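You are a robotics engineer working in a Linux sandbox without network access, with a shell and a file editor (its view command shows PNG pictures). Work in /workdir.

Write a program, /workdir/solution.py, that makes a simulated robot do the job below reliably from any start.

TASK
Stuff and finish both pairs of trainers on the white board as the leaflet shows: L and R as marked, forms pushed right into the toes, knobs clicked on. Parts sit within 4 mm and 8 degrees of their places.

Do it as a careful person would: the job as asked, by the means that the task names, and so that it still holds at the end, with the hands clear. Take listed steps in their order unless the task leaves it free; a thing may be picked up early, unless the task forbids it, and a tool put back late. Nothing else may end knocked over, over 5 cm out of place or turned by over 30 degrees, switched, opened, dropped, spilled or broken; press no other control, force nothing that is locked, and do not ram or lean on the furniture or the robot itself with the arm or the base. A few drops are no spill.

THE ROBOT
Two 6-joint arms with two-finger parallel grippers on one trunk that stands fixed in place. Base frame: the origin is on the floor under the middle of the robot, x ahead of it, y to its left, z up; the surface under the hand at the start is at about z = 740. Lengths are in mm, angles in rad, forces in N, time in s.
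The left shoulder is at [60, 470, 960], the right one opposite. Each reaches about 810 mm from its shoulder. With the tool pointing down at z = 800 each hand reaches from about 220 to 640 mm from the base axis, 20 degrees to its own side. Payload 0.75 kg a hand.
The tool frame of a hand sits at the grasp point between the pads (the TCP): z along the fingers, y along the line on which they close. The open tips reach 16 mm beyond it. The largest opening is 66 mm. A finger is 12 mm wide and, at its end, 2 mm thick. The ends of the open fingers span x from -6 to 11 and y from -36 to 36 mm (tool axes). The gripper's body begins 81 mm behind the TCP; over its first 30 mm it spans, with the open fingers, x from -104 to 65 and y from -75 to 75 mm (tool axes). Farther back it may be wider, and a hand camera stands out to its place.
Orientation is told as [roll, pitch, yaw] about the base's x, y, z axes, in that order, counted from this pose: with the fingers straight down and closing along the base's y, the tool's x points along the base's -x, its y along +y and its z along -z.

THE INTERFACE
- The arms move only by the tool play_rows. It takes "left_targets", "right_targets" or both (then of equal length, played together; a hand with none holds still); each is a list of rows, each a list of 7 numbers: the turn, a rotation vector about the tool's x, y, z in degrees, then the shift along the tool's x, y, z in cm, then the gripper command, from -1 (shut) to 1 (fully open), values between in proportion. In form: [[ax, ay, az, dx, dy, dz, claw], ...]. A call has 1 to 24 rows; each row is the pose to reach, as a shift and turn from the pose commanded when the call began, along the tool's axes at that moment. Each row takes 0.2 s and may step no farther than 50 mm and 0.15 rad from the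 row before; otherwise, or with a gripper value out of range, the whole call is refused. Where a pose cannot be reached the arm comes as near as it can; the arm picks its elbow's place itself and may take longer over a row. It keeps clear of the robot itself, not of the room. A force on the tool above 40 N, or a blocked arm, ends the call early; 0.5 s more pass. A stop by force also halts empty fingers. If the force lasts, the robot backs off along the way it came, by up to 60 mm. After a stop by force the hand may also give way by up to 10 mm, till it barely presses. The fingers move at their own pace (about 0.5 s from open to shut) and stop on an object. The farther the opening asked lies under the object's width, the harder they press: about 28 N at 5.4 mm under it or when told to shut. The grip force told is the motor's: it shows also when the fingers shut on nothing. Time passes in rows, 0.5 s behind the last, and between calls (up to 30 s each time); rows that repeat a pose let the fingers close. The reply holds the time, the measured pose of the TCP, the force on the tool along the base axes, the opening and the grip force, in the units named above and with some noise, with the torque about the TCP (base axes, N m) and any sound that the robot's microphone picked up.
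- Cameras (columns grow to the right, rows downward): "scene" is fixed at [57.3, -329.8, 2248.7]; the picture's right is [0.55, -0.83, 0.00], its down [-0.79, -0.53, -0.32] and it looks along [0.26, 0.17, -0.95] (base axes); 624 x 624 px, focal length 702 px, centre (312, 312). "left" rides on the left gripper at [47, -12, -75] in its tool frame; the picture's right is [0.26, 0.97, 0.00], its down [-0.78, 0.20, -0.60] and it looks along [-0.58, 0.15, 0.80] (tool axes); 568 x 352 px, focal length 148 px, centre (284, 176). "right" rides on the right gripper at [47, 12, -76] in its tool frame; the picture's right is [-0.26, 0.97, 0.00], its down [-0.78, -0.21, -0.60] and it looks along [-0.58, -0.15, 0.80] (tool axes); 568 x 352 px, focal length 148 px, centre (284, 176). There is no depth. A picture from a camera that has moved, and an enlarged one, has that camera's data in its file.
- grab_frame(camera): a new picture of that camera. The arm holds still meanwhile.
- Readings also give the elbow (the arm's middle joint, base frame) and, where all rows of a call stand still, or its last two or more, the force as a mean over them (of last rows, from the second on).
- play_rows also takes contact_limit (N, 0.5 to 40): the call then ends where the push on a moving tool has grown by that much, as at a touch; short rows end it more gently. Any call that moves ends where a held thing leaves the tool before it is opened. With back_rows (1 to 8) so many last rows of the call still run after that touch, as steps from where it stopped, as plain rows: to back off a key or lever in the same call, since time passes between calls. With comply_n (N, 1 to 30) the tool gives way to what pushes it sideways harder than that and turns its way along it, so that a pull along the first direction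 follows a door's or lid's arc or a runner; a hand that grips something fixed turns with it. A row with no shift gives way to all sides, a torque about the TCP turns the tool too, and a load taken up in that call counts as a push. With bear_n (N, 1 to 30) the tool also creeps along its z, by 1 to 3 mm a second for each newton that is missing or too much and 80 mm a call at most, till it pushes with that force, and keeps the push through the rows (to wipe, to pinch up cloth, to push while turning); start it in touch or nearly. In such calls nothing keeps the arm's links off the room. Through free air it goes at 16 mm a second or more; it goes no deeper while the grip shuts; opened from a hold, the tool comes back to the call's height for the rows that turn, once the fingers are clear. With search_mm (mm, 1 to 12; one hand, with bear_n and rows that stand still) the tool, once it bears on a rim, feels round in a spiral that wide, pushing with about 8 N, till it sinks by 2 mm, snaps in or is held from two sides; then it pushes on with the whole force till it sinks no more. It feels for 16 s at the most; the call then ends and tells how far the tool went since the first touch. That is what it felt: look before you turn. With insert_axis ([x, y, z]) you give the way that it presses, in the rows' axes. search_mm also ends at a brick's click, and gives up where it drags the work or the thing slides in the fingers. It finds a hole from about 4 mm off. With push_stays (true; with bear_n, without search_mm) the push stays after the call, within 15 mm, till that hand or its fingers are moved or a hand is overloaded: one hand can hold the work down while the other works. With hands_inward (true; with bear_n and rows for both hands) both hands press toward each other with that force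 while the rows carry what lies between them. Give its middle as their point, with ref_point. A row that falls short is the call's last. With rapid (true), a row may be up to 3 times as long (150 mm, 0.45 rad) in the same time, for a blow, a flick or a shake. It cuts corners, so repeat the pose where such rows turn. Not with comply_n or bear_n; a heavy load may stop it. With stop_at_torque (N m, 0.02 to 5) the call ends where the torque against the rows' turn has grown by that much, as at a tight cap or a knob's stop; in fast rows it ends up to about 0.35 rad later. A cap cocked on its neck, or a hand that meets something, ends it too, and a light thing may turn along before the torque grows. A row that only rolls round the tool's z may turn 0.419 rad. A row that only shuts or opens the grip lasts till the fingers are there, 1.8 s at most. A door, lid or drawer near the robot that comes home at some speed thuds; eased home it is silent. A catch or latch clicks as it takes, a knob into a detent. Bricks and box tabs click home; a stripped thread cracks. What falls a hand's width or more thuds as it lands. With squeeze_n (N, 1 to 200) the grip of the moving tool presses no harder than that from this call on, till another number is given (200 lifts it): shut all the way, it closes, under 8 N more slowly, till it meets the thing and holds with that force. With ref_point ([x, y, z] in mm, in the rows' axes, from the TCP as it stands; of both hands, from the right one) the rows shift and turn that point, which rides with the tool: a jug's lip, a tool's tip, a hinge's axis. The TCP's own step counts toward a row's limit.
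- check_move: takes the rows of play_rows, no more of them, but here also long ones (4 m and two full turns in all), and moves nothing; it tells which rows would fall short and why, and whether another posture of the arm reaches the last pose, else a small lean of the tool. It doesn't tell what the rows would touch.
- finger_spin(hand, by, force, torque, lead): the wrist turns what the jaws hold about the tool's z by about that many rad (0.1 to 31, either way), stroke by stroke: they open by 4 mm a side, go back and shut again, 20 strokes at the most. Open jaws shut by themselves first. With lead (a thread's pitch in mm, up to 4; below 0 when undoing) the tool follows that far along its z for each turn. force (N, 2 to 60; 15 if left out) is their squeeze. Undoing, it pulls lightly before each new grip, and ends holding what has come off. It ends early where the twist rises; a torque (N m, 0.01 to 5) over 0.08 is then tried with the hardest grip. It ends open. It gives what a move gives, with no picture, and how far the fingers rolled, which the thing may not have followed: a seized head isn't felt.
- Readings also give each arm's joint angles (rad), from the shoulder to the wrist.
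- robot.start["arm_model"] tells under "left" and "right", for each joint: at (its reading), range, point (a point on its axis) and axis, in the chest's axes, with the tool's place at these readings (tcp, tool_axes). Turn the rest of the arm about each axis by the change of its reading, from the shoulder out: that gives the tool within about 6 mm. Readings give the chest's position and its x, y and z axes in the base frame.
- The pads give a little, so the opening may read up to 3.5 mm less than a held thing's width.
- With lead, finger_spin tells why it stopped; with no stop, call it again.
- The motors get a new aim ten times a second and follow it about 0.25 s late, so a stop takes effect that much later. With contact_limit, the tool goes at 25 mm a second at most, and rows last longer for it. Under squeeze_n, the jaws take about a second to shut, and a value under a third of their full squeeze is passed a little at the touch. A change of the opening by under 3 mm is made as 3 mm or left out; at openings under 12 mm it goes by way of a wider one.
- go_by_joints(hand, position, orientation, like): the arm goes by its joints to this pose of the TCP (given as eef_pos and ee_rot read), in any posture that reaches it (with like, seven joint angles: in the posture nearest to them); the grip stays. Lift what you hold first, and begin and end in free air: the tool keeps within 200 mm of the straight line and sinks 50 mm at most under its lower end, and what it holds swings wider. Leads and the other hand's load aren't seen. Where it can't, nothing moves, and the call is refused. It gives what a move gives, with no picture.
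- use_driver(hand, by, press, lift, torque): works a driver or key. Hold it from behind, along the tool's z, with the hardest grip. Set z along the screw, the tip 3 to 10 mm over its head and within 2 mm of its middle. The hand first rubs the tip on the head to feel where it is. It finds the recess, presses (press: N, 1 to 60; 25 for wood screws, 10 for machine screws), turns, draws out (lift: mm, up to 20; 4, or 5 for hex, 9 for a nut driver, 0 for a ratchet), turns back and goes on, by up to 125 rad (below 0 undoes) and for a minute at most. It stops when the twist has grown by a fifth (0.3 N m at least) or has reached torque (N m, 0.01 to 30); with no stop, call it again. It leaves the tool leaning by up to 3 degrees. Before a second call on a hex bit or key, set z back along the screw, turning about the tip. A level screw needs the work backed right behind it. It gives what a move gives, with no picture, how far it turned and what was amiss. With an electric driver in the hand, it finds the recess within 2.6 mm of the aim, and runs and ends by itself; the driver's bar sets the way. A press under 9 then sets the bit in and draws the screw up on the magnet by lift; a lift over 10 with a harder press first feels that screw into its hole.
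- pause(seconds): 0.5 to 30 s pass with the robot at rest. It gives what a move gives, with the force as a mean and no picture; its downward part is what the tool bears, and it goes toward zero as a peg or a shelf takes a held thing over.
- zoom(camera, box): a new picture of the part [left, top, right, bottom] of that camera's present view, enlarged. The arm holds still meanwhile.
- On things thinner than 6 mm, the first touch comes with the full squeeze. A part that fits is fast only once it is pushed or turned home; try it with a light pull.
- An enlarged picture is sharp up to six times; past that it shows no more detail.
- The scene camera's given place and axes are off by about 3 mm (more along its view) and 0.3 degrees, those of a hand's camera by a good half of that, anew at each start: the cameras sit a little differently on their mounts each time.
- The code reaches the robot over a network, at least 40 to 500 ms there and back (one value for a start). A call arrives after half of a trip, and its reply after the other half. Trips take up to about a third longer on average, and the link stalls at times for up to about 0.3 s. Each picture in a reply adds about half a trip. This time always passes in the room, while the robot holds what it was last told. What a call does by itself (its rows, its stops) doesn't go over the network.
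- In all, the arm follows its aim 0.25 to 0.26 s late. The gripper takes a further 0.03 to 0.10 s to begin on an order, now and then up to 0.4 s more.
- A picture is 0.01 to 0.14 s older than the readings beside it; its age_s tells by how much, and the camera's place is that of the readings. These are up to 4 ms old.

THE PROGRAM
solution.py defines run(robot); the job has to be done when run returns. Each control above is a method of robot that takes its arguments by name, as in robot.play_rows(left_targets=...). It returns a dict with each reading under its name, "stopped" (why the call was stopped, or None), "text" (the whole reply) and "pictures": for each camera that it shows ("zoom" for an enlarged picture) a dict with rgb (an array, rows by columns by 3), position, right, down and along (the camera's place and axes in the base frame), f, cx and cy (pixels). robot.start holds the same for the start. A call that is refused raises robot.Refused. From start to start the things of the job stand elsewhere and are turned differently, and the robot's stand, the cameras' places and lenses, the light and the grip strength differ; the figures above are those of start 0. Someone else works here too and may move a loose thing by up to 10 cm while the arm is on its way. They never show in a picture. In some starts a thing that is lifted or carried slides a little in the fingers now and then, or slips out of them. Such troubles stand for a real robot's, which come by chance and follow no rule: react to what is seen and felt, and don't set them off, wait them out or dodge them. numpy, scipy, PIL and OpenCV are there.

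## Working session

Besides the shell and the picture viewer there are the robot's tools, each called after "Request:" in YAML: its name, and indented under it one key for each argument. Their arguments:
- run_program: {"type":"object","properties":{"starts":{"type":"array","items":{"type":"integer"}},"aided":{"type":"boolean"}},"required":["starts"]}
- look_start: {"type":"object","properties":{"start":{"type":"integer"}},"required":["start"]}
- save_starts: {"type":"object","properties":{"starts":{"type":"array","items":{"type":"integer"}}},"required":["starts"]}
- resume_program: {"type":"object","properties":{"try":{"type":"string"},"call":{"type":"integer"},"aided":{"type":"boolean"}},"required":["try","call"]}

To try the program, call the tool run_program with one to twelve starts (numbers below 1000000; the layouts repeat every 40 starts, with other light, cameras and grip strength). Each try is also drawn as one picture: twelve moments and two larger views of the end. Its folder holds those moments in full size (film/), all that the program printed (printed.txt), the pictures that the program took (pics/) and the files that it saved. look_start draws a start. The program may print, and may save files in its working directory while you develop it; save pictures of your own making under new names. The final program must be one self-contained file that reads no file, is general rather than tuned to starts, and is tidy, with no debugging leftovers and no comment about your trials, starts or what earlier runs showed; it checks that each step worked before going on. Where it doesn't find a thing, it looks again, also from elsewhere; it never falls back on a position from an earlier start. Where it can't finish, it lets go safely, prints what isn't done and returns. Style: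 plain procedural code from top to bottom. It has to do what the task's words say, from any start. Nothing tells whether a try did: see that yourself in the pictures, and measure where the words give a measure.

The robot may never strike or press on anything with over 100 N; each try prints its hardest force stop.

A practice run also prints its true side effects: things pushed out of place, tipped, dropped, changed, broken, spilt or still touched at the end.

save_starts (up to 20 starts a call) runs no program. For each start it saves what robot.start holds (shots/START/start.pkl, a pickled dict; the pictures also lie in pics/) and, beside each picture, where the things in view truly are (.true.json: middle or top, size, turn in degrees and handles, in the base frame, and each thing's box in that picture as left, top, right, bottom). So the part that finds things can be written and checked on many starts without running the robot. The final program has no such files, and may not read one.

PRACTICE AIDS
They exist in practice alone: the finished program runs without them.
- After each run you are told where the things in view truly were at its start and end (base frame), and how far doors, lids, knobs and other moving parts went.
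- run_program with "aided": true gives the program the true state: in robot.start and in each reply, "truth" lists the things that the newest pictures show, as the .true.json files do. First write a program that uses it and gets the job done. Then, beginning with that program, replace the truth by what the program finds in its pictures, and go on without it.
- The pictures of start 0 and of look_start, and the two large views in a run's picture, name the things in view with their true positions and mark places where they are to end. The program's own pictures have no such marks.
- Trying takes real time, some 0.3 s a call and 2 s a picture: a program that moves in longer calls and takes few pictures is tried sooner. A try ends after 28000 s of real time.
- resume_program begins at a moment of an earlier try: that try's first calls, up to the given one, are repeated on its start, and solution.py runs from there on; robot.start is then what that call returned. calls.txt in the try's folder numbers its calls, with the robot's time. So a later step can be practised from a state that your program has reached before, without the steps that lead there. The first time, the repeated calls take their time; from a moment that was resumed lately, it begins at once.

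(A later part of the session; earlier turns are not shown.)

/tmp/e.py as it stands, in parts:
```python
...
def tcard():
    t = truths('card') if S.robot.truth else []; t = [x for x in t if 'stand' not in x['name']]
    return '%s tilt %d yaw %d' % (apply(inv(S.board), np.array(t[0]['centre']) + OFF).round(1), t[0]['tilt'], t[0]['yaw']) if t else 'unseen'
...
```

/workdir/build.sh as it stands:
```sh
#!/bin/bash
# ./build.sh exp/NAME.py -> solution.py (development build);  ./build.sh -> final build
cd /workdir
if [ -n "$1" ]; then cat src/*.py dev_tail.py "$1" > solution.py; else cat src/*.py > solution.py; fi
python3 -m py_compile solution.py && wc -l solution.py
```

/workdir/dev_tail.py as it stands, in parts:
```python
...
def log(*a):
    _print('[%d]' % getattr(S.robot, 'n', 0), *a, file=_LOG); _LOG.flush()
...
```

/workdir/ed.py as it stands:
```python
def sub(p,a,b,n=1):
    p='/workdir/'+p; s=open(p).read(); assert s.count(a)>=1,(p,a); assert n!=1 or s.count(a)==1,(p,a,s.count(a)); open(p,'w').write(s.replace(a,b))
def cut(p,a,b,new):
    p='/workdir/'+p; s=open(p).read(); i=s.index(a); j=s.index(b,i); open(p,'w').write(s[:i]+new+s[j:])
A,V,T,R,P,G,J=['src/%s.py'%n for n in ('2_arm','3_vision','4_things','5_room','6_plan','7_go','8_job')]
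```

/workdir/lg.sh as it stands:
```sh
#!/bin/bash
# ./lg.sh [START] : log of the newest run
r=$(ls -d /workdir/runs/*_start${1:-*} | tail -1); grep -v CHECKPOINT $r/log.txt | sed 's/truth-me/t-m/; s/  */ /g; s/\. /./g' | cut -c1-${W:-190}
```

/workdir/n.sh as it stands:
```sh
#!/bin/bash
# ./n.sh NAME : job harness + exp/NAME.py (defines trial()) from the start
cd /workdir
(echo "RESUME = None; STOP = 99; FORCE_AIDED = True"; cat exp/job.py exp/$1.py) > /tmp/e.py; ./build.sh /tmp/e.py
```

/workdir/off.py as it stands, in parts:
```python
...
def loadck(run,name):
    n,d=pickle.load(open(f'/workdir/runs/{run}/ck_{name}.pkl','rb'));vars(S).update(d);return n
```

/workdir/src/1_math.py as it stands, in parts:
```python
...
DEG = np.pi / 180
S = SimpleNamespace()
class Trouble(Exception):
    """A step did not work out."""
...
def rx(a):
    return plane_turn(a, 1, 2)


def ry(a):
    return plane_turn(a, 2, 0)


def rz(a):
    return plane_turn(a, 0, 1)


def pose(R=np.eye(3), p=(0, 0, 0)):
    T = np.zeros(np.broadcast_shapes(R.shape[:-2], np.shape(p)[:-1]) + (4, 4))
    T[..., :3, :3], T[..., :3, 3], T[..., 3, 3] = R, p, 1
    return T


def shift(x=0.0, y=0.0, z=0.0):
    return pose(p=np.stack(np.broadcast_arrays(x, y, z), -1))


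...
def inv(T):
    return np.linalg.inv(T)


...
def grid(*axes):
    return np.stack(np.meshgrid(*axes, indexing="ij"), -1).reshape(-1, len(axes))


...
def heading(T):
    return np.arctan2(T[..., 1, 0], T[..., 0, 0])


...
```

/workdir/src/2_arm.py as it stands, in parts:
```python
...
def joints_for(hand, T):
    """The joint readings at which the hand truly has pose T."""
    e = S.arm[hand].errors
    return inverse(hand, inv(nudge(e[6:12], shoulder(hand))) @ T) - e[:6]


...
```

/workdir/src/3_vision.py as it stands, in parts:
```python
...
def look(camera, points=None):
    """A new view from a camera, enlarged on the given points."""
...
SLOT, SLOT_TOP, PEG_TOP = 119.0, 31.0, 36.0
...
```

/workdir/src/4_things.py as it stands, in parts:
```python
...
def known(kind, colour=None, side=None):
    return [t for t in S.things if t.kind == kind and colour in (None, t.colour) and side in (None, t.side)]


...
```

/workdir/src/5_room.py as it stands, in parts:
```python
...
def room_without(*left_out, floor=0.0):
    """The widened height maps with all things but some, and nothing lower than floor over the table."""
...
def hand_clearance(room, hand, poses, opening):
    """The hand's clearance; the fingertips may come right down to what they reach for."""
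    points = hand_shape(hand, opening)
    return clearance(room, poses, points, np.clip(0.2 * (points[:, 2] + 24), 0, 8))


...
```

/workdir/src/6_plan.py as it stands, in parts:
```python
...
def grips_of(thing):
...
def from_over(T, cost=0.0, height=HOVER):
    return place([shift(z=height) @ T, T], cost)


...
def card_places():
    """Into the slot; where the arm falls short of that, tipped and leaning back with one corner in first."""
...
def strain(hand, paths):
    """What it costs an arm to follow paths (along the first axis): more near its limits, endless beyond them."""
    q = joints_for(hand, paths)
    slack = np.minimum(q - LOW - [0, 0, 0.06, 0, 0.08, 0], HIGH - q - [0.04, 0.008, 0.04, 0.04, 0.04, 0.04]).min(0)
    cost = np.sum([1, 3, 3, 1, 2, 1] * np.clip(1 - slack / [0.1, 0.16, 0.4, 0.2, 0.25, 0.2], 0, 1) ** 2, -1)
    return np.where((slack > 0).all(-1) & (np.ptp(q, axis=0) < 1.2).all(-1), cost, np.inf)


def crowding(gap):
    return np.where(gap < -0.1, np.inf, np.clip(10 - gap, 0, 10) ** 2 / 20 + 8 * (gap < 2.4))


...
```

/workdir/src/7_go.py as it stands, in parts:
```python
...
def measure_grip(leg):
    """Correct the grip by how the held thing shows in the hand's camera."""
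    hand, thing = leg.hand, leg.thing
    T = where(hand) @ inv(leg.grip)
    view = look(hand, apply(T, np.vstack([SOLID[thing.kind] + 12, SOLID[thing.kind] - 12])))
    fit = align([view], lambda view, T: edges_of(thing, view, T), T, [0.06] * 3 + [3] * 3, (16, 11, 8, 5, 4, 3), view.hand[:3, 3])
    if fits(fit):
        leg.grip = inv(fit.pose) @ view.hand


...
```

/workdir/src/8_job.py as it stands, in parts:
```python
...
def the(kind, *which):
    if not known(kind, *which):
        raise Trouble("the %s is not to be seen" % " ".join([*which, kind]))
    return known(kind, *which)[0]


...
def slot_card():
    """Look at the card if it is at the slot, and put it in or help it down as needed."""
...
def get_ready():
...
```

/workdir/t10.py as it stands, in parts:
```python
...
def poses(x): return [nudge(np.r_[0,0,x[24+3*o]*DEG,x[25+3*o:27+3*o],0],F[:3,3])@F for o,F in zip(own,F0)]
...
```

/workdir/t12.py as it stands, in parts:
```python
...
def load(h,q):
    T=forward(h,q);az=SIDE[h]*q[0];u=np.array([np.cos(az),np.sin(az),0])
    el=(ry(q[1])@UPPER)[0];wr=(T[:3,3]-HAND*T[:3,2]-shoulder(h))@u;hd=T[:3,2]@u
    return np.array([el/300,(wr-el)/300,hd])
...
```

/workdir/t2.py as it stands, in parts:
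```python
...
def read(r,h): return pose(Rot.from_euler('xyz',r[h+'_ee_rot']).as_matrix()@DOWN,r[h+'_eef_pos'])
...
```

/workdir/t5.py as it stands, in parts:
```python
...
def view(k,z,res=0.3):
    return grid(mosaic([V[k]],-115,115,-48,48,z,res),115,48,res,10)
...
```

Request:
run_program:
  starts: [6,14,16,3,15,12,0]
  aided: true

```text
start 6: the program ran to its end; ended at 87 s after 83 calls; force stops 0; side effects: none; picture: runs/063_start6/film.png
truly, at the start (base frame, mm): small black trainer middle [584.0, -252.0, 787.0], turned -90.0 degrees; small shoe form middle [455.0, 475.0, 756.0], turned -19.0 degrees; small black trainer middle [639.0, 444.0, 787.0], turned -107.0 degrees; small shoe form middle [420.0, 271.0, 756.0], turned 177.0 degrees; small orange trainer middle [586.0, 282.0, 787.0], turned -93.0 degrees; small shoe form middle [409.0, -289.0, 756.0], turned 1.0 degrees; small orange trainer middle [609.0, -479.0, 787.0], turned -120.0 degrees; small shoe form middle [422.0, -424.0, 756.0], turned -20.0 degrees; black size ring middle [398.0, -86.0, 747.0], turned 142.0 degrees; orange size ring middle [433.0, -30.0, 747.0], turned -113.0 degrees; yellow lot card middle [401.0, -145.0, 782.0], turned 0.0 degrees; lacing knob middle [412.0, 177.0, 746.0], turned -155.0 degrees; lacing knob middle [402.0, 128.0, 746.0], turned -93.0 degrees; lacing knob middle [429.0, 73.0, 746.0], turned -141.0 degrees; lacing knob middle [404.0, 23.0, 746.0], turned -97.0 degrees; card stand middle [401.0, -145.0, 749.0], turned 0.0 degrees
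truly, at the end (base frame, mm): small black trainer middle [584.0, -252.0, 787.0], turned -90.0 degrees; small shoe form middle [455.0, 475.0, 756.0], turned -19.0 degrees; small black trainer middle [639.0, 444.0, 787.0], turned -107.0 degrees; small shoe form middle [420.0, 271.0, 756.0], turned 177.0 degrees; small orange trainer middle [586.0, 282.0, 787.0], turned -93.0 degrees; small shoe form middle [409.0, -289.0, 756.0], turned 1.0 degrees; small orange trainer middle [609.0, -479.0, 787.0], turned -120.0 degrees; small shoe form middle [422.0, -424.0, 756.0], turned -20.0 degrees; black size ring middle [398.0, -86.0, 747.0], turned 142.0 degrees; orange size ring middle [433.0, -30.0, 747.0], turned -113.0 degrees; yellow lot card middle [401.0, -145.0, 782.0], turned 0.0 degrees; lacing knob middle [412.0, 177.0, 746.0], turned -155.0 degrees; lacing knob middle [402.0, 128.0, 746.0], turned -93.0 degrees; lacing knob middle [429.0, 73.0, 746.0], turned -141.0 degrees; lacing knob middle [404.0, 23.0, 746.0], turned -97.0 degrees
truly, parts that move: small orange left trainer tongue turns from -40 (shut) to 75 (open) degrees: 0 at the start, 0 to 0 on the way, 0 at the end; small black left trainer tongue turns from -40 (shut) to 75 (open) degrees: 0 at the start, 0 to 0 on the way, 0 at the end
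Trouble: no grip and no way are free
Trouble: no grip and no way are free
Trouble: no grip and no way are free
Trouble: no grip and no way are free
Trouble: no grip and no way are free

start 14: the program ran to its end; ended at 146 s after 88 calls; force stops 0; side effects: kids card is still touched; kids card does not stay where it was left; picture: runs/063_start14/film.png
truly, at the start (base frame, mm): small black trainer middle [598.0, -252.0, 787.0], turned -81.0 degrees; small shoe form middle [382.0, 423.0, 756.0], turned 54.0 degrees; small black trainer middle [576.0, 479.0, 787.0], turned 34.0 degrees; small shoe form middle [448.0, 284.0, 756.0], turned 161.0 degrees; small orange trainer middle [663.0, 273.0, 787.0], turned 98.0 degrees; small shoe form middle [435.0, -261.0, 756.0], turned -2.0 degrees; small orange trainer middle [618.0, -413.0, 787.0], turned -68.0 degrees; small shoe form middle [402.0, -432.0, 756.0], turned -4.0 degrees; black size ring middle [432.0, -73.0, 747.0], turned 63.0 degrees; orange size ring middle [367.0, -90.0, 747.0], turned 46.0 degrees; yellow lot card middle [418.0, -153.0, 782.0], turned 0.0 degrees; lacing knob middle [404.0, 187.0, 746.0], turned -23.0 degrees; lacing knob middle [445.0, 117.0, 746.0], turned -78.0 degrees; lacing knob middle [412.0, 67.0, 746.0], turned -154.0 degrees; lacing knob middle [404.0, -16.0, 746.0], turned -70.0 degrees; card stand middle [418.0, -153.0, 749.0], turned 0.0 degrees
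truly, at the end (base frame, mm): small black trainer middle [598.0, -252.0, 787.0], turned -81.0 degrees; small shoe form middle [382.0, 423.0, 756.0], turned 54.0 degrees; small black trainer middle [576.0, 479.0, 787.0], turned 34.0 degrees; small shoe form middle [448.0, 284.0, 756.0], turned 161.0 degrees; small orange trainer middle [663.0, 273.0, 787.0], turned 98.0 degrees; small shoe form middle [435.0, -261.0, 756.0], turned -2.0 degrees; small orange trainer middle [618.0, -413.0, 787.0], turned -68.0 degrees; small shoe form middle [402.0, -432.0, 756.0], turned -4.0 degrees; black size ring middle [432.0, -73.0, 747.0], turned 63.0 degrees; orange size ring middle [367.0, -90.0, 747.0], turned 46.0 degrees; yellow lot card middle [694.0, 26.0, 818.0], turned 91.0 degrees; lacing knob middle [404.0, 187.0, 746.0], turned -23.0 degrees; lacing knob middle [445.0, 117.0, 746.0], turned -78.0 degrees; lacing knob middle [412.0, 67.0, 746.0], turned -154.0 degrees; lacing knob middle [404.0, -16.0, 746.0], turned -70.0 degrees; leaflet middle [855.0, -51.0, 873.0], turned -82.0 degrees
truly, parts that move: small orange left trainer tongue turns from -40 (shut) to 75 (open) degrees: 0 at the start, 0 to 0 on the way, 0 at the end; small black left trainer tongue turns from -40 (shut) to 75 (open) degrees: 0 at the start, 0 to 0 on the way, 0 at the end
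Trouble: the card does not reach the slot as it is held
Trouble: the left hand has no clear way
Trouble: the left hand has no clear way
Trouble: the left hand has no clear way
Trouble: the left hand has no clear way
Trouble: the left hand has no clear way
Trouble: the left hand has no clear way
Trouble: the left hand has no clear way
Trouble: the left hand has no clear way
Trouble: the left hand has no clear way

start 16: the program ran to its end; ended at 202 s after 97 calls; force stops 0; side effects: none; picture: runs/063_start16/film.png
truly, at the start (base frame, mm): small black trainer middle [690.0, -251.0, 787.0], turned -99.0 degrees; small shoe form middle [434.0, 490.0, 756.0], turned -134.0 degrees; small black trainer middle [629.0, 483.0, 787.0], turned -141.0 degrees; small shoe form middle [414.0, 316.0, 756.0], turned 162.0 degrees; small orange trainer middle [587.0, 310.0, 787.0], turned -88.0 degrees; small shoe form middle [435.0, -254.0, 756.0], turned -5.0 degrees; small orange trainer middle [708.0, -416.0, 787.0], turned -71.0 degrees; small shoe form middle [458.0, -485.0, 756.0], turned 168.0 degrees; black size ring middle [433.0, 20.0, 747.0], turned 137.0 degrees; orange size ring middle [439.0, -51.0, 747.0], turned 152.0 degrees; yellow lot card middle [407.0, -115.0, 782.0], turned -17.0 degrees; lacing knob middle [390.0, 210.0, 746.0], turned 117.0 degrees; lacing knob middle [444.0, 164.0, 746.0], turned 15.0 degrees; lacing knob middle [432.0, 97.0, 746.0], turned -61.0 degrees; lacing knob middle [381.0, 24.0, 746.0], turned -91.0 degrees; card stand middle [407.0, -115.0, 749.0], turned -17.0 degrees
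truly, at the end (base frame, mm): small black trainer middle [690.0, -251.0, 787.0], turned -99.0 degrees; small shoe form middle [434.0, 490.0, 756.0], turned -134.0 degrees; small black trainer middle [629.0, 483.0, 787.0], turned -141.0 degrees; small shoe form middle [414.0, 316.0, 756.0], turned 162.0 degrees; small orange trainer middle [587.0, 310.0, 787.0], turned -88.0 degrees; small shoe form middle [435.0, -254.0, 756.0], turned -5.0 degrees; small orange trainer middle [708.0, -416.0, 787.0], turned -71.0 degrees; small shoe form middle [458.0, -485.0, 756.0], turned 168.0 degrees; black size ring middle [433.0, 20.0, 747.0], turned 137.0 degrees; orange size ring middle [439.0, -51.0, 747.0], turned 152.0 degrees; yellow lot card middle [706.0, 15.0, 793.0], turned 90.0 degrees; lacing knob middle [390.0, 210.0, 746.0], turned 117.0 degrees; lacing knob middle [444.0, 164.0, 746.0], turned 15.0 degrees; lacing knob middle [432.0, 97.0, 746.0], turned -61.0 degrees; lacing knob middle [381.0, 24.0, 746.0], turned -91.0 degrees
truly, parts that move: small orange left trainer tongue turns from -40 (shut) to 75 (open) degrees: 0 at the start, 0 to 0 on the way, 0 at the end; small black left trainer tongue turns from -40 (shut) to 75 (open) degrees: 0 at the start, 0 to 0 on the way, 0 at the end; small orange right trainer tongue turns from -40 (shut) to 75 (open) degrees: 0 at the start, 0 to 0 on the way, 0 at the end

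start 3: the program ran to its end; ended at 124 s after 72 calls; force stops 0; side effects: none; picture: runs/063_start3/film.png
truly, at the start (base frame, mm): small black trainer middle [591.0, -303.0, 787.0], turned -63.0 degrees; small shoe form middle [494.0, 424.0, 756.0], turned 129.0 degrees; small black trainer middle [725.0, 436.0, 787.0], turned 48.0 degrees; small shoe form middle [472.0, 287.0, 756.0], turned -153.0 degrees; small orange trainer middle [657.0, 233.0, 787.0], turned 79.0 degrees; small shoe form middle [407.0, -296.0, 756.0], turned 19.0 degrees; small orange trainer middle [675.0, -515.0, 787.0], turned 101.0 degrees; small shoe form middle [410.0, -450.0, 756.0], turned 4.0 degrees; black size ring middle [423.0, -135.0, 747.0], turned -43.0 degrees; orange size ring middle [386.0, -80.0, 747.0], turned -86.0 degrees; yellow lot card middle [413.0, -195.0, 782.0], turned -5.0 degrees; lacing knob middle [422.0, 150.0, 746.0], turned -76.0 degrees; lacing knob middle [440.0, 64.0, 746.0], turned -53.0 degrees; lacing knob middle [379.0, 20.0, 746.0], turned 79.0 degrees; lacing knob middle [431.0, -21.0, 746.0], turned -30.0 degrees; small black left trainer tongue middle [592.0, -302.0, 805.0], turned to 0.0 degrees (shut -40.0, open 75.0)
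truly, at the end (base frame, mm): small black trainer middle [591.0, -303.0, 787.0], turned -63.0 degrees; small shoe form middle [494.0, 424.0, 756.0], turned 129.0 degrees; small black trainer middle [725.0, 436.0, 787.0], turned 48.0 degrees; small shoe form middle [472.0, 287.0, 756.0], turned -153.0 degrees; small orange trainer middle [657.0, 233.0, 787.0], turned 79.0 degrees; small shoe form middle [407.0, -296.0, 756.0], turned 19.0 degrees; small orange trainer middle [675.0, -515.0, 787.0], turned 101.0 degrees; small shoe form middle [410.0, -450.0, 756.0], turned 4.0 degrees; black size ring middle [423.0, -135.0, 747.0], turned -43.0 degrees; orange size ring middle [386.0, -80.0, 747.0], turned -86.0 degrees; yellow lot card middle [703.0, -35.0, 793.0], turned 90.0 degrees; lacing knob middle [422.0, 150.0, 746.0], turned -76.0 degrees; lacing knob middle [440.0, 64.0, 746.0], turned -53.0 degrees; lacing knob middle [379.0, 20.0, 746.0], turned 79.0 degrees; lacing knob middle [431.0, -21.0, 746.0], turned -30.0 degrees
truly, parts that move: small black left trainer tongue turns from -40 (shut) to 75 (open) degrees: 0 at the start, 0 to 0 on the way, 0 at the end; small orange left trainer tongue turns from -40 (shut) to 75 (open) degrees: 0 at the start, 0 to 0 on the way, 0 at the end

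start 15: the program ran to its end; ended at 156 s after 92 calls; force stops 0; side effects: none; picture: runs/063_start15/film.png
truly, at the start (base frame, mm): small black trainer middle [576.0, -196.0, 787.0], turned -72.0 degrees; small shoe form middle [387.0, 459.0, 756.0], turned -146.0 degrees; small black trainer middle [609.0, 571.0, 787.0], turned 81.0 degrees; small shoe form middle [365.0, 327.0, 756.0], turned 0.0 degrees; small orange trainer middle [575.0, 387.0, 787.0], turned 137.0 degrees; small shoe form middle [385.0, -225.0, 756.0], turned 25.0 degrees; small orange trainer middle [706.0, -337.0, 787.0], turned -90.0 degrees; small shoe form middle [404.0, -417.0, 756.0], turned 171.0 degrees; black size ring middle [358.0, -51.0, 747.0], turned 45.0 degrees; orange size ring middle [395.0, 8.0, 747.0], turned -6.0 degrees; yellow lot card middle [375.0, -108.0, 782.0], turned -5.0 degrees; lacing knob middle [391.0, 195.0, 746.0], turned -171.0 degrees; lacing knob middle [371.0, 74.0, 746.0], turned 27.0 degrees; lacing knob middle [321.0, 138.0, 746.0], turned -65.0 degrees; lacing knob middle [337.0, 8.0, 746.0], turned 157.0 degrees; card stand middle [375.0, -108.0, 749.0], turned -5.0 degrees
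truly, at the end (base frame, mm): small black trainer middle [576.0, -196.0, 787.0], turned -72.0 degrees; small shoe form middle [387.0, 459.0, 756.0], turned -146.0 degrees; small black trainer middle [609.0, 571.0, 787.0], turned 81.0 degrees; small shoe form middle [365.0, 327.0, 756.0], turned 0.0 degrees; small orange trainer middle [575.0, 387.0, 787.0], turned 137.0 degrees; small shoe form middle [394.0, -294.0, 756.0], turned 22.0 degrees; small orange trainer middle [706.0, -337.0, 787.0], turned -90.0 degrees; small shoe form middle [404.0, -417.0, 756.0], turned 171.0 degrees; black size ring middle [358.0, -51.0, 747.0], turned 45.0 degrees; orange size ring middle [395.0, 8.0, 747.0], turned -6.0 degrees; yellow lot card middle [656.0, 66.0, 793.0], turned 90.0 degrees; lacing knob middle [391.0, 195.0, 746.0], turned -171.0 degrees; lacing knob middle [371.0, 74.0, 746.0], turned 27.0 degrees; lacing knob middle [321.0, 138.0, 746.0], turned -65.0 degrees; lacing knob middle [337.0, 8.0, 746.0], turned 157.0 degrees
truly, parts that move: small orange left trainer tongue turns from -40 (shut) to 75 (open) degrees: 0 at the start, 0 to 0 on the way, 0 at the end; small black left trainer tongue turns from -40 (shut) to 75 (open) degrees: 0 at the start, 0 to 0 on the way, 0 at the end

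start 12: the program ran to its end; ended at 125 s after 76 calls; force stops 0; side effects: none; picture: runs/063_start12/film.png
truly, at the start (base frame, mm): small black trainer middle [624.0, -252.0, 787.0], turned 73.0 degrees; small shoe form middle [473.0, 474.0, 756.0], turned -6.0 degrees; small black trainer middle [673.0, 539.0, 787.0], turned 171.0 degrees; small shoe form middle [485.0, 340.0, 756.0], turned 164.0 degrees; small orange trainer middle [691.0, 354.0, 787.0], turned -91.0 degrees; small shoe form middle [411.0, -201.0, 756.0], turned -8.0 degrees; small orange trainer middle [672.0, -402.0, 787.0], turned 85.0 degrees; small shoe form middle [426.0, -368.0, 756.0], turned -20.0 degrees; black size ring middle [396.0, -8.0, 747.0], turned 170.0 degrees; orange size ring middle [408.0, 47.0, 747.0], turned 18.0 degrees; yellow lot card middle [414.0, -74.0, 782.0], turned 24.0 degrees; lacing knob middle [413.0, 285.0, 746.0], turned -83.0 degrees; lacing knob middle [396.0, 181.0, 746.0], turned 112.0 degrees; lacing knob middle [383.0, 101.0, 746.0], turned -58.0 degrees; lacing knob middle [440.0, 105.0, 746.0], turned 22.0 degrees; card stand middle [414.0, -74.0, 749.0], turned 24.0 degrees
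truly, at the end (base frame, mm): small black trainer middle [624.0, -252.0, 787.0], turned 73.0 degrees; small shoe form middle [473.0, 474.0, 756.0], turned -6.0 degrees; small black trainer middle [673.0, 539.0, 787.0], turned 171.0 degrees; small shoe form middle [485.0, 340.0, 756.0], turned 164.0 degrees; small orange trainer middle [691.0, 354.0, 787.0], turned -91.0 degrees; small shoe form middle [411.0, -201.0, 756.0], turned -8.0 degrees; small orange trainer middle [672.0, -402.0, 787.0], turned 85.0 degrees; small shoe form middle [426.0, -368.0, 756.0], turned -20.0 degrees; black size ring middle [396.0, -8.0, 747.0], turned 170.0 degrees; orange size ring middle [408.0, 47.0, 747.0], turned 18.0 degrees; yellow lot card middle [703.0, 64.0, 793.0], turned 90.0 degrees; lacing knob middle [413.0, 285.0, 746.0], turned -83.0 degrees; lacing knob middle [396.0, 181.0, 746.0], turned 112.0 degrees; lacing knob middle [383.0, 101.0, 746.0], turned -58.0 degrees; lacing knob middle [440.0, 105.0, 746.0], turned 22.0 degrees
truly, parts that move: small orange left trainer tongue turns from -40 (shut) to 75 (open) degrees: 0 at the start, 0 to 0 on the way, 0 at the end; small black left trainer tongue turns from -40 (shut) to 75 (open) degrees: 0 at the start, 0 to 0 on the way, 0 at the end

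start 0: the program ran to its end; ended at 124 s after 75 calls; force stops 0; side effects: none; picture: runs/063_start0/film.png
truly, at the start (base frame, mm): small black trainer middle [519.0, -297.0, 787.0], turned -91.0 degrees; small shoe form middle [325.0, 401.0, 756.0], turned 115.0 degrees; small black trainer middle [537.0, 396.0, 787.0], turned -108.0 degrees; small shoe form middle [346.0, 266.0, 756.0], turned -178.0 degrees; small orange trainer middle [518.0, 232.0, 787.0], turned -83.0 degrees; small shoe form middle [343.0, -305.0, 756.0], turned -3.0 degrees; small orange trainer middle [615.0, -448.0, 787.0], turned 75.0 degrees; small shoe form middle [412.0, -503.0, 756.0], turned -51.0 degrees; black size ring middle [330.0, -93.0, 747.0], turned 17.0 degrees; orange size ring middle [291.0, -39.0, 747.0], turned -9.0 degrees; yellow lot card middle [306.0, -212.0, 782.0], turned -7.0 degrees; lacing knob middle [340.0, 165.0, 746.0], turned -17.0 degrees; lacing knob middle [315.0, 103.0, 746.0], turned -178.0 degrees; lacing knob middle [274.0, 27.0, 746.0], turned -160.0 degrees; lacing knob middle [344.0, -41.0, 746.0], turned 88.0 degrees; small orange left trainer tongue middle [520.0, 233.0, 805.0], turned to 0.0 degrees (shut -40.0, open 75.0)
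truly, at the end (base frame, mm): small black trainer middle [519.0, -297.0, 787.0], turned -91.0 degrees; small shoe form middle [325.0, 401.0, 756.0], turned 115.0 degrees; small black trainer middle [537.0, 396.0, 787.0], turned -108.0 degrees; small shoe form middle [346.0, 266.0, 756.0], turned -178.0 degrees; small orange trainer middle [518.0, 232.0, 787.0], turned -83.0 degrees; small shoe form middle [343.0, -305.0, 756.0], turned -3.0 degrees; small orange trainer middle [615.0, -448.0, 787.0], turned 75.0 degrees; small shoe form middle [412.0, -503.0, 756.0], turned -51.0 degrees; black size ring middle [330.0, -93.0, 747.0], turned 17.0 degrees; orange size ring middle [291.0, -39.0, 747.0], turned -9.0 degrees; yellow lot card middle [606.0, -34.0, 793.0], turned -90.0 degrees; lacing knob middle [340.0, 165.0, 746.0], turned -17.0 degrees; lacing knob middle [315.0, 103.0, 746.0], turned -178.0 degrees; lacing knob middle [274.0, 27.0, 746.0], turned -160.0 degrees; lacing knob middle [344.0, -41.0, 746.0], turned 88.0 degrees
truly, parts that move: small orange left trainer tongue turns from -40 (shut) to 75 (open) degrees: 0 at the start, 0 to 0 on the way, 0 at the end; small black left trainer tongue turns from -40 (shut) to 75 (open) degrees: 0 at the start, 0 to 0 on the way, 0 at the end
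```

```bash
cd /workdir && for s in 6 14 16 3; do echo == $s; ./lg.sh $s | grep -v "cal \|RECOVER" | head -32; done
```

```text
== 6
[47] survey True (-583.8 -15.5 -740.0 @-0.0) off [-2.89 0.96 0.]
[47] board [583.81 15.83]
[47] RESULT ease True
[47] Trouble: no grip and no way are free
[56] survey True (-583.8 -15.5 -740.0 @-0.0) off [-2.89 0.96 0.]
[56] Trouble: no grip and no way are free
[65] survey True (-583.8 -15.5 -740.0 @-0.0) off [-2.89 0.96 0.]
[65] Trouble: no grip and no way are free
[74] survey True (-583.8 -15.5 -740.0 @-0.0) off [-2.89 0.96 0.]
[74] Trouble: no grip and no way are free
[83] survey True (-583.8 -15.5 -740.0 @-0.0) off [-2.89 0.96 0.]
[83] Trouble: no grip and no way are free
[83] RESULT slot False [-185.8 -159.8 42.] tilt 0 yaw 0
== 14
[48] survey True (-589.2 -23.8 -740.0 @0.1) off [2.11 8.22 0.]
[48] board [589.25 22.75]
[48] leg card cost 26.4 right 2 to (-181.3 -140.2 5.0 @-69.7) 
[51] card seen [-168.-168.1 42.4] tip 0.2 back 0.1 yaw -89.8 | truth [-168.8 -167.8 42.] tilt 0 yaw 0
[51] sight card True 35/42 (-168.0 -168.2 4.9 @-89.8) moved [1.3 0.] t-m [-0.8 0.2 -0.4] yaw -0.1 tilt 0/0
[58] held width 13.2 q [0.76 0.64 1.44 0.07 1.07 0.36] t-m [-0.7 0.6 -4.] yaw 0.9 tilt 0/0
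[67] let go dp [0.5 0.7 3.6] dr [ 0.1 -0.0.1] 13.2
[70] card seen [-181.-139.1 42.8] tip 0.1 back 0.1 yaw -69.1 | truth [-181.9 -138.9 42.] tilt 0 yaw 21
[70] sight card True 31/42 (-181.0 -139.2 5.3 @-69.1) moved [0.4 1.1] t-m [-0.8 0.2 -0.8] yaw 0.2 tilt 0/0
[70] RESULT ease True
[70] leg card cost 22.6 left 12 to (119.9 -0.7 31.7 @4.5) 
[75] card seen [-181.8 -139.7 41.8] tip -0.4 back -0.2 yaw -69.3 | truth [-181.9 -138.9 42.] tilt 0 yaw 21
[75] sight card True 36/42 (-181.9 -139.5 4.3 @-69.3) moved [-1.-0.3] t-m [-0.1 0.9 0.2] yaw 0.4 tilt 0/0
[87] held width 50.2 q [ 0.63 1.19 0.53 -0.31 0.5 0.94] t-m [-1.2 0.3 -0.6] yaw -3.7 tilt 24/22
[88] grip 48/54 dp [-1.1 -1.1 0.5] dr [ 0.8 -1.5 -0.9]
[88] Trouble: the card does not reach the slot as it is held
[88] Trouble: the left hand has no clear way
[88] Trouble: the left hand has no clear way
[88] Trouble: the left hand has no clear way
[88] Trouble: the left hand has no clear way
[88] RESULT slot False [106.8 11.7 78.] tilt 24 yaw 91
[88] Trouble: the left hand has no clear way
[88] Trouble: the left hand has no clear way
[88] Trouble: the left hand has no clear way
[88] Trouble: the left hand has no clear way
[88] Trouble: the left hand has no clear way
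== 16
[48] survey True (-589.5 -12.3 -740.0 @-0.0) off [ 2.5 -2.29 0.]
[48] board [589.53 12.49]
[48] leg card cost 20.2 right 2 to (-192.5 -101.8 5.0 @93.3) 
[51] card seen [-180.3 -130.43.2] tip -0.2 back 0.1 yaw 73.4 | truth [-180.1 -129.7 42.] tilt 0 yaw -17
[51] sight card True 39/43 (-180.2 -129.9 5.7 @73.4) moved [ 0.3 -0.1] t-m [ 0.2 0.3 -1.2] yaw -0.4 tilt 0/0
[61] held width 13.2 q [ 0.85 0.7 1.33 0.02 1.13 -2.39] t-m [-0.1 0.1 -0.9] yaw -0.3 tilt 0/0
[63] let go dp [0.2 0.1 0.7] dr [-0.1 -0.-0.] 13.2
[66] card seen [-192.6 -102.2 43.1] tip 0.1 back 0.3 yaw -87.0 | truth [-193.1 -101.7 42.] tilt 0 yaw 3
[66] sight card True 39/42 (-192.4 -102.3 5.6 @93.0) moved [ 0.1 -0.5] t-m [-0.5 0.5 -1.1] yaw -0.1 tilt 0/0
[66] RESULT ease True
[66] leg card cost 17.5 left 102 to (119.8 -0.7 31.0 @-176.3) 
[71] card seen [-191.9 -102.1 42.2] tip -0.7 back -0.0 yaw -86.8 | truth [-193.1 -101.7 42.] tilt 0 yaw 3
[71] sight card True 38/43 (-191.9 -101.7 4.7 @93.2) moved [0.5 0.6] t-m [-1.2 0.4 -0.2] yaw -0.2 tilt 0/0
[80] held width 49.9 q [ 0.66 1.17 0.57 -0.43 0.44 0.98] t-m [-1.6 -1.0.1] yaw -2.8 tilt 22/20
[81] grip 51/54 dp [ 0.1 -2.1 -0.] dr [ 1.-0.7 -2.2]
[82] card to [108.3 6.8 65.7] tip 11.4 back 18.0 yaw 3.9 q [ 0.69 1.21 0.57 -0.62 0.43 1.1 ]
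[88] seek aside [0.0.] lag 0.4
[89] in width 49.8 q [ 0.69 1.21 0.56 -0.63 0.43 1.11] t-m [-0.8 0.2 -1.2] yaw -4.0 tilt 22/21
[90] let go dp [0.0.0.] dr [ 0.0.-0.] 49.8
[95] card seen [120.2 0.6 54.4] tip 0.2 back 1.0 yaw -1.1 | truth [119.0.2 53.] tilt 0 yaw 90
[95] sight card True 38/41 (120.9 0.5 16.9 @-1.1) moved [0.2.4] t-m [-1.3 -0.5 -1.4] yaw 1.0 tilt 0/1
[95] RESULT slot True [119.0.2 53.] tilt 0 yaw 90
== 3
[46] survey True (-583.7 33.7 -740.0 @-0.2) off [-3.24 3.39 0.]
[46] board [583.88 -31.14]
[46] RESULT ease True
[46] leg card cost 10.8 right 130 to (119.4 0.6 27.3 @179.0) 
[48] card seen [-173.7 -160.6 42.5] tip -0.2 back 0.0 yaw 85.0 | truth [-174.8 -159.7 42.] tilt 0 yaw -5
[48] sight card True 41/43 (-173.7 -160.5 5.0 @85.0) moved [-0.1 -0.8] t-m [-1.1 0.9 -0.5] yaw -0.3 tilt 0/0
[55] held width 49.8 q [ 0.62 1.18 0.54 -0.45 0.47 0.9 ] t-m [-1.1 -1.9 -1.] yaw -0.1 tilt 12/11
[56] grip 44/53 dp [-0.6 0.2 -0.3] dr [ 0.-0.3 0.6]
[57] card to [115.5 -7.1 65.5] tip -11.9 back 6.0 yaw -1.3 q [ 0.61 1.2 0.6 -0.5 0.39 0.97]
[63] seek aside [0.0.] lag 0.8
[64] in width 49.8 q [ 0.61 1.2 0.59 -0.49 0.39 0.94] t-m [-0.9 -0.6 -1.2] yaw 1.3 tilt 13/13
[65] let go dp [0.0.0.] dr [0.0.0.] 49.8
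[70] card seen [116.6 0.4 54.3] tip 0.2 back 3.9 yaw -1.3 | truth [115.9 -1.53.] tilt 5 yaw 90
[70] sight card True 34/40 (119.2 0.3 16.9 @-1.3) moved [-1.8 -0.7] t-m [-0.8 -1.4 -1.3] yaw 1.1 tilt 5/3
[70] RESULT slot True [115.9 -1.53.] tilt 5 yaw 90
```

```bash
cd /workdir && cat > t72.py <<'EOF'
exec(open('/workdir/off.py').read())
def cstate(T):
    D = inv(S.board) @ T; z = D[:3, 2]
    return 'tip %.1f back %.1f' % (np.arcsin(z[1]) / DEG, -np.arcsin(z[0]) / DEG)
def rel(T):
    D=inv(S.board)@T; return '%d,%d,%d@%d'%(D[0,3],D[1,3],D[2,3],heading(D)/DEG)
def table(c,hand='left'):
    g=grips_of(c); places=card_places(); room=room_without(c)
    P=from_over(c.pose).path[:,None]@g.poses; pick=strain(hand,P); k=np.isfinite(pick); pick[k]+=crowding(hand_clearance(room,hand,P[1:,k],66).min(0))
    paths=np.stack([p.path for p in places],1); G=grid((0, 180), (25, *range(32, 61, 4)), (0, -6, 6, -12, 12, -17, 17, -21, 21))
    for i in range(len(G)):
        st=strain(hand,paths@g.poses[i])
        if np.isfinite(st).any():
            k=np.flatnonzero(np.isfinite(st)); gap=hand_clearance(room,hand,paths[1:,k]@g.poses[i],58).min(0); tot=st[k]+crowding(gap)+[places[j].cost for j in k]; b=k[tot.argmin()]
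            if np.isfinite(tot.min()) or np.isfinite(pick[i]): print('  ',G[i],'grip %.1f pick %.1f'%(g.costs[i],pick[i]),'reach',len(k),'clear',(gap>=0).sum(),(gap>2.4).sum(),'best %.1f'%tot.min(),cstate(places[b].path[-1]),'gap %.1f'%gap[tot.argmin()],joints_for(hand,places[b].path[-1]@g.poses[i]), 'pickq',joints_for(hand,c.pose@g.poses[i]))
if __name__=='__main__':
  for run,ck in (('063_start14','02'),('063_start6','02')):
    loadck(run,ck); c=known('card')[0]; print(run,rel(c.pose),S.arm['left'].errors[:12]/np.r_[[DEG]*9,1,1,1]); table(c)
EOF
python3 t72.py
```

```text
063_start14 -180,-139,5@-69 [ 1.18  0.05  0.09 -3.69 -1.03 -1.01  0.43 -0.07 -0.06  0.14  5.67  2.26]
   [  0  32 -12] grip 1.0 pick 1.7 reach 1 clear 1 1 best 16.8 tip 13.3 back 18.0 gap 3.3 [ 0.63  1.22  0.53 -0.33  0.47  0.96] pickq [ 0.92  1.12  0.61  0.5   0.98 -0.48]
   [  0  32 -17] grip 2.1 pick inf reach 2 clear 2 0 best 23.5 tip 11.4 back 18.0 gap 1.8 [ 0.61  1.21  0.56 -0.2   0.4   0.81] pickq [ 0.89  1.21  0.44  0.58  1.09 -0.52]
   [  0  32 -21] grip 3.2 pick inf reach 2 clear 2 0 best 24.9 tip 11.4 back 18.0 gap 0.0 [ 0.59  1.2   0.61 -0.    0.32  0.61] pickq [ 0.87  1.34  0.2   0.62  1.24 -0.5 ]
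   [  0  36 -12] grip 0.9 pick 0.3 reach 2 clear 2 0 best 23.9 tip 11.4 back 18.0 gap 1.6 [ 0.65  1.22  0.56 -0.55  0.44  1.13] pickq [ 0.91  1.06  0.76  0.58  0.84 -0.59]
   [  0  36 -17] grip 1.7 pick inf reach 4 clear 3 0 best 23.6 tip 9.5 back 18.0 gap 0.1 [ 0.63  1.21  0.59 -0.44  0.36  1.  ] pickq [ 0.88  1.12  0.65  0.66  0.94 -0.64]
   [  0  36 -21] grip 2.6 pick inf reach 4 clear 2 0 best 23.2 tip 11.6 back 15.0 gap 0.9 [ 0.59  1.22  0.58 -0.03  0.31  0.63] pickq [ 0.87  1.19  0.52  0.72  1.04 -0.66]
   [  0  40 -12] grip 0.7 pick 1.2 reach 3 clear 1 0 best 23.8 tip 13.5 back 15.0 gap 1.5 [ 0.64  1.21  0.59 -0.6   0.39  1.21] pickq [ 0.9   1.01  0.88  0.69  0.73 -0.71]
   [  0  40 -17] grip 1.5 pick inf reach 6 clear 1 1 best 14.6 tip 13.7 back 12.0 gap 2.5 [ 0.6   1.22  0.57 -0.23  0.33  0.85] pickq [ 0.88  1.07  0.78  0.77  0.83 -0.77]
   [  0  40 -21] grip 2.2 pick inf reach 4 clear 1 1 best 14.9 tip 13.7 back 12.0 gap 2.5 [0.58 1.21 0.61 0.01 0.25 0.61] pickq [ 0.86  1.13  0.69  0.81  0.92 -0.79]
   [  0  44 -12] grip 0.6 pick 1.2 reach 5 clear 0 0 best inf tip 9.5 back 18.0 gap -4.9 [ 0.68  1.22  0.63 -1.05  0.4   1.57] pickq [ 0.9   0.98  0.97  0.82  0.63 -0.86]
   [  0  44 -21] grip 1.9 pick inf reach 2 clear 0 0 best 23.7 tip 11.7 back 12.0 gap -0.1 [ 0.6   1.21  0.63 -0.35  0.21  0.91] pickq [ 0.85  1.09  0.8   0.93  0.84 -0.93]
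   [  0  48 -12] grip 0.6 pick 2.8 reach 5 clear 0 0 best inf tip 11.6 back 15.0 gap -5.6 [ 0.67  1.22  0.65 -1.15  0.37  1.69] pickq [ 0.89  0.96  1.05  0.99  0.56 -1.04]
   [  0  48 -17] grip 1.2 pick inf reach 9 clear 1 0 best 24.3 tip 13.8 back 9.0 gap 0.0 [ 0.62  1.22  0.62 -0.6   0.25  1.19] pickq [ 0.87  1.01  0.97  1.03  0.67 -1.08]
   [  0  52 -12] grip 0.6 pick 2.8 reach 3 clear 0 0 best inf tip 13.7 back 12.0 gap -6.7 [ 0.67  1.22  0.66 -1.27  0.35  1.83] pickq [ 0.89  0.95  1.12  1.2   0.51 -1.27]
   [180  32 -12] grip 1.0 pick inf reach 1 clear 1 1 best 16.8 tip 13.3 back 18.0 gap 3.3 [ 0.63  1.22  0.53 -0.33  0.47  0.96] pickq [ 1.1   1.33  0.2  -0.24  2.14  2.92]
   [180  32 -17] grip 2.1 pick inf reach 2 clear 2 0 best 23.5 tip 11.4 back 18.0 gap 1.8 [ 0.61  1.21  0.56 -0.2   0.4   0.81] pickq [ 1.12  1.34  0.2  -0.32  2.12  2.89]
   [180  32 -21] grip 3.2 pick inf reach 2 clear 2 0 best 24.9 tip 11.4 back 18.0 gap 0.0 [ 0.59  1.2   0.61 -0.    0.32  0.61] pickq [ 1.13  1.35  0.2  -0.39  2.1   2.88]
   [180  36 -12] grip 0.9 pick inf reach 2 clear 2 0 best 23.9 tip 11.4 back 18.0 gap 1.6 [ 0.65  1.22  0.56 -0.55  0.44  1.13] pickq [ 1.1   1.34  0.2  -0.25  2.19  2.9 ]
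   [180  36 -17] grip 1.7 pick inf reach 4 clear 3 0 best 23.6 tip 9.5 back 18.0 gap 0.1 [ 0.63  1.21  0.59 -0.44  0.36  1.  ] pickq [ 1.12  1.35  0.2  -0.34  2.17  2.87]
   [180  36 -21] grip 2.6 pick inf reach 4 clear 2 0 best 23.2 tip 11.6 back 15.0 gap 0.9 [ 0.59  1.22  0.58 -0.03  0.31  0.63] pickq [ 1.13  1.36  0.2  -0.41  2.15  2.84]
   [180  40 -12] grip 0.7 pick inf reach 3 clear 1 0 best 23.8 tip 13.5 back 15.0 gap 1.5 [ 0.64  1.21  0.59 -0.6   0.39  1.21] pickq [ 1.1   1.35  0.2  -0.27  2.25  2.87]
   [180  40 -17] grip 1.5 pick inf reach 6 clear 1 1 best 14.6 tip 13.7 back 12.0 gap 2.5 [ 0.6   1.22  0.57 -0.23  0.33  0.85] pickq [ 1.12  1.36  0.2  -0.36  2.23  2.84]
   [180  40 -21] grip 2.2 pick inf reach 4 clear 1 1 best 14.9 tip 13.7 back 12.0 gap 2.5 [0.58 1.21 0.61 0.01 0.25 0.61] pickq [ 1.13  1.37  0.2  -0.43  2.21  2.81]
   [180  44 -21] grip 1.9 pick inf reach 2 clear 0 0 best 23.7 tip 11.7 back 12.0 gap -0.1 [ 0.6   1.21  0.63 -0.35  0.21  0.91] pickq [ 1.14  1.38  0.2  -0.45  2.26  2.78]
   [180  48 -17] grip 1.2 pick inf reach 9 clear 1 0 best 24.3 tip 13.8 back 9.0 gap 0.0 [ 0.62  1.22  0.62 -0.6   0.25  1.19] pickq [ 1.12  1.38  0.2  -0.41  2.33  2.77]
063_start6 -186,-159,4@-89 [-0.51  0.1  -0.37  1.74  0.04 -2.26  0.11 -0.05  0.03 -5.1   2.55  0.91]
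   [  0  32 -17] grip 2.1 pick inf reach 1 clear 1 0 best 26.1 tip 13.3 back 18.0 gap 0.8 [ 0.64  1.2   0.59 -0.28  0.34  0.84] pickq [ 0.92  1.34  0.2   0.56  1.38 -0.76]
   [  0  32 -21] grip 3.2 pick inf reach 2 clear 1 0 best 25.6 tip 11.4 back 18.0 gap -0.0 [ 0.63  1.22  0.58 -0.12  0.32  0.66] pickq [ 0.9   1.35  0.2   0.61  1.43 -0.78]
   [  0  36 -12] grip 0.9 pick inf reach 1 clear 1 0 best 26.1 tip 13.3 back 18.0 gap 0.6 [ 0.68  1.21  0.59 -0.66  0.39  1.2 ] pickq [ 0.92  1.34  0.2   0.54  1.26 -0.77]
   [  0  36 -17] grip 1.7 pick inf reach 3 clear 2 0 best 24.4 tip 13.5 back 15.0 gap 1.8 [ 0.64  1.22  0.57 -0.31  0.34  0.86] pickq [ 0.91  1.35  0.2   0.61  1.33 -0.81]
   [  0  36 -21] grip 2.6 pick inf reach 3 clear 1 0 best 26.2 tip 13.5 back 15.0 gap 0.0 [ 0.62  1.21  0.61 -0.09  0.26  0.64] pickq [ 0.89  1.36  0.2   0.66  1.38 -0.83]
   [180  32 -17] grip 2.1 pick inf reach 1 clear 1 0 best 26.1 tip 13.3 back 18.0 gap 0.8 [ 0.64  1.2   0.59 -0.28  0.34  0.84] pickq [ 1.21  1.34  0.2  -0.55  1.97  2.61]
   [180  32 -21] grip 3.2 pick inf reach 2 clear 1 0 best 25.6 tip 11.4 back 18.0 gap -0.0 [ 0.63  1.22  0.58 -0.12  0.32  0.66] pickq [ 1.22  1.35  0.2  -0.61  1.93  2.6 ]
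   [180  36 -12] grip 0.9 pick inf reach 1 clear 1 0 best 26.1 tip 13.3 back 18.0 gap 0.6 [ 0.68  1.21  0.59 -0.66  0.39  1.2 ] pickq [ 1.19  1.35  0.2  -0.51  2.06  2.6 ]
   [180  36 -17] grip 1.7 pick inf reach 3 clear 2 0 best 24.4 tip 13.5 back 15.0 gap 1.8 [ 0.64  1.22  0.57 -0.31  0.34  0.86] pickq [ 1.21  1.35  0.2  -0.58  2.02  2.58]
   [180  36 -21] grip 2.6 pick inf reach 3 clear 1 0 best 26.2 tip 13.5 back 15.0 gap 0.0 [ 0.62  1.21  0.61 -0.09  0.26  0.64] pickq [ 1.22  1.36  0.2  -0.64  1.98  2.57]
```

```bash
cd /workdir && python3 - <<'EOF'
import pickle,glob,numpy as np
d=pickle.load(open(sorted(glob.glob('shots/*/start.pkl'))[0],'rb'))
m=d['arm_model']['left']
print(m.keys() if isinstance(m,dict) else type(m))
for j in (m['joints'] if isinstance(m,dict) and 'joints' in m else m): print(j)
EOF
```

```text
dict_keys(['at', 'range', 'point', 'axis', 'slides', 'tcp', 'tool_axes'])
at
range
point
axis
slides
tcp
tool_axes
```

```bash
cd /workdir && python3 - <<'EOF'
import pickle,glob,numpy as np
d=pickle.load(open(sorted(glob.glob('shots/*/start.pkl'))[0],'rb'))
m=d['arm_model']['left']
for k in m: print(k,m[k])
EOF
```

```text
at [0.94667, 0.51103, 0.0, 0.90164, 0.00052, 1.74411, 0.94527]
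range [[-3.05433, 3.05433], [-1.81514, 1.22173], [0.0, 0.0], [0.03491, 3.10669], [-3.05433, 3.05433], [-1.8326, 2.19911], [-3.05433, 3.05433]]
point [[60.0, 470.0, -48.1], [60.0, 470.0, 0.0], [60.0, 470.0, 0.0], [176.1, 308.8, 232.6], [291.5, 148.5, 264.1], [349.2, 68.4, 279.8], [348.2, 69.7, 175.1]]
axis [[0.0, 0.0, -1.0], [0.8115, 0.5844, 0.0], [0.0, 0.0, 0.0], [0.8115, 0.5844, 0.0], [-0.5771, 0.8013, -0.1575], [0.8115, 0.5843, -0.0006], [0.0093, -0.012, 0.9999]]
slides [False, False, False, False, False, False, False]
tcp [347.4, 70.8, 80.1]
tool_axes [[-1.0, 0.0006, 0.0085], [0.0007, 0.9999, 0.012], [-0.0085, 0.012, -0.9999]]
```

```bash
cd /workdir && python3 - <<'EOF'
exec(open('/workdir/ed.py').read())
sub(G,'''        leg.grip = inv(fit.pose) @ view.hand
''','''        leg.origin, leg.grip = leg.origin @ inv(T) @ fit.pose, inv(fit.pose) @ view.hand
''')
EOF
cat > exp/f10.py <<'EOF'
# forced tips and backs on near boards
_grips_of, _put_card = grips_of, put_card
def grips_of(thing):
    g = _grips_of(thing)
    if thing.kind == 'card': g.costs = 0.1 * g.costs + 6 * (abs(g.poses[:, 1, 2]) < 0.25) + 3 * (abs(g.poses[:, 2, 2]) < 0.7)
    return g
def forced(tip, back):
    places = []
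    for face, side in grid((0, 180), (-1, 1)):
        depth = min(12 - 0.4 * tip, 2 + 60 / max(back, 1))
        corner = S.board @ shift(SLOT + depth * np.tan(back * DEG) / 2, (0.1 * tip - 25) * side, SLOT_TOP - depth)
        places.append(from_over(corner @ pose(rx(side * tip * DEG) @ ry(-back * DEG)) @ shift(y=25 * side) @ pose(rz(face * DEG)), 0, depth + 16))
    return places
def trial():
    global card_places, put_card
    start = int(os.getcwd().rsplit('start', 1)[1].split('/')[0])
    get_ready(); log('board', S.board[:2, 3])
    V = [(14, 21), (16, 18), (12, 24), (17, 21), (10, 24), (18, 15), (14, 24), (12, 21)]
    for i in range(5):
        tip, back = V[(start + 3 * i) % len(V)]
        card_places = lambda: forced(tip, back)
        log('RESULT try', tip, back)
        try:
            _put_card(the('card')); look('scene'); log('RESULT released', tcard())
            def put_card(card): raise Trouble('would regrasp')
            for k in range(3):
                if slot_card(): break
                log('RESULT nudged', tcard())
            log('RESULT end', the('card').placed, tcard())
        except Trouble as e:
            log('RESULT trouble', e, tcard())
            if 'regrasp' not in str(e): break
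EOF
./n.sh f10
```

```text
2206 solution.py
```

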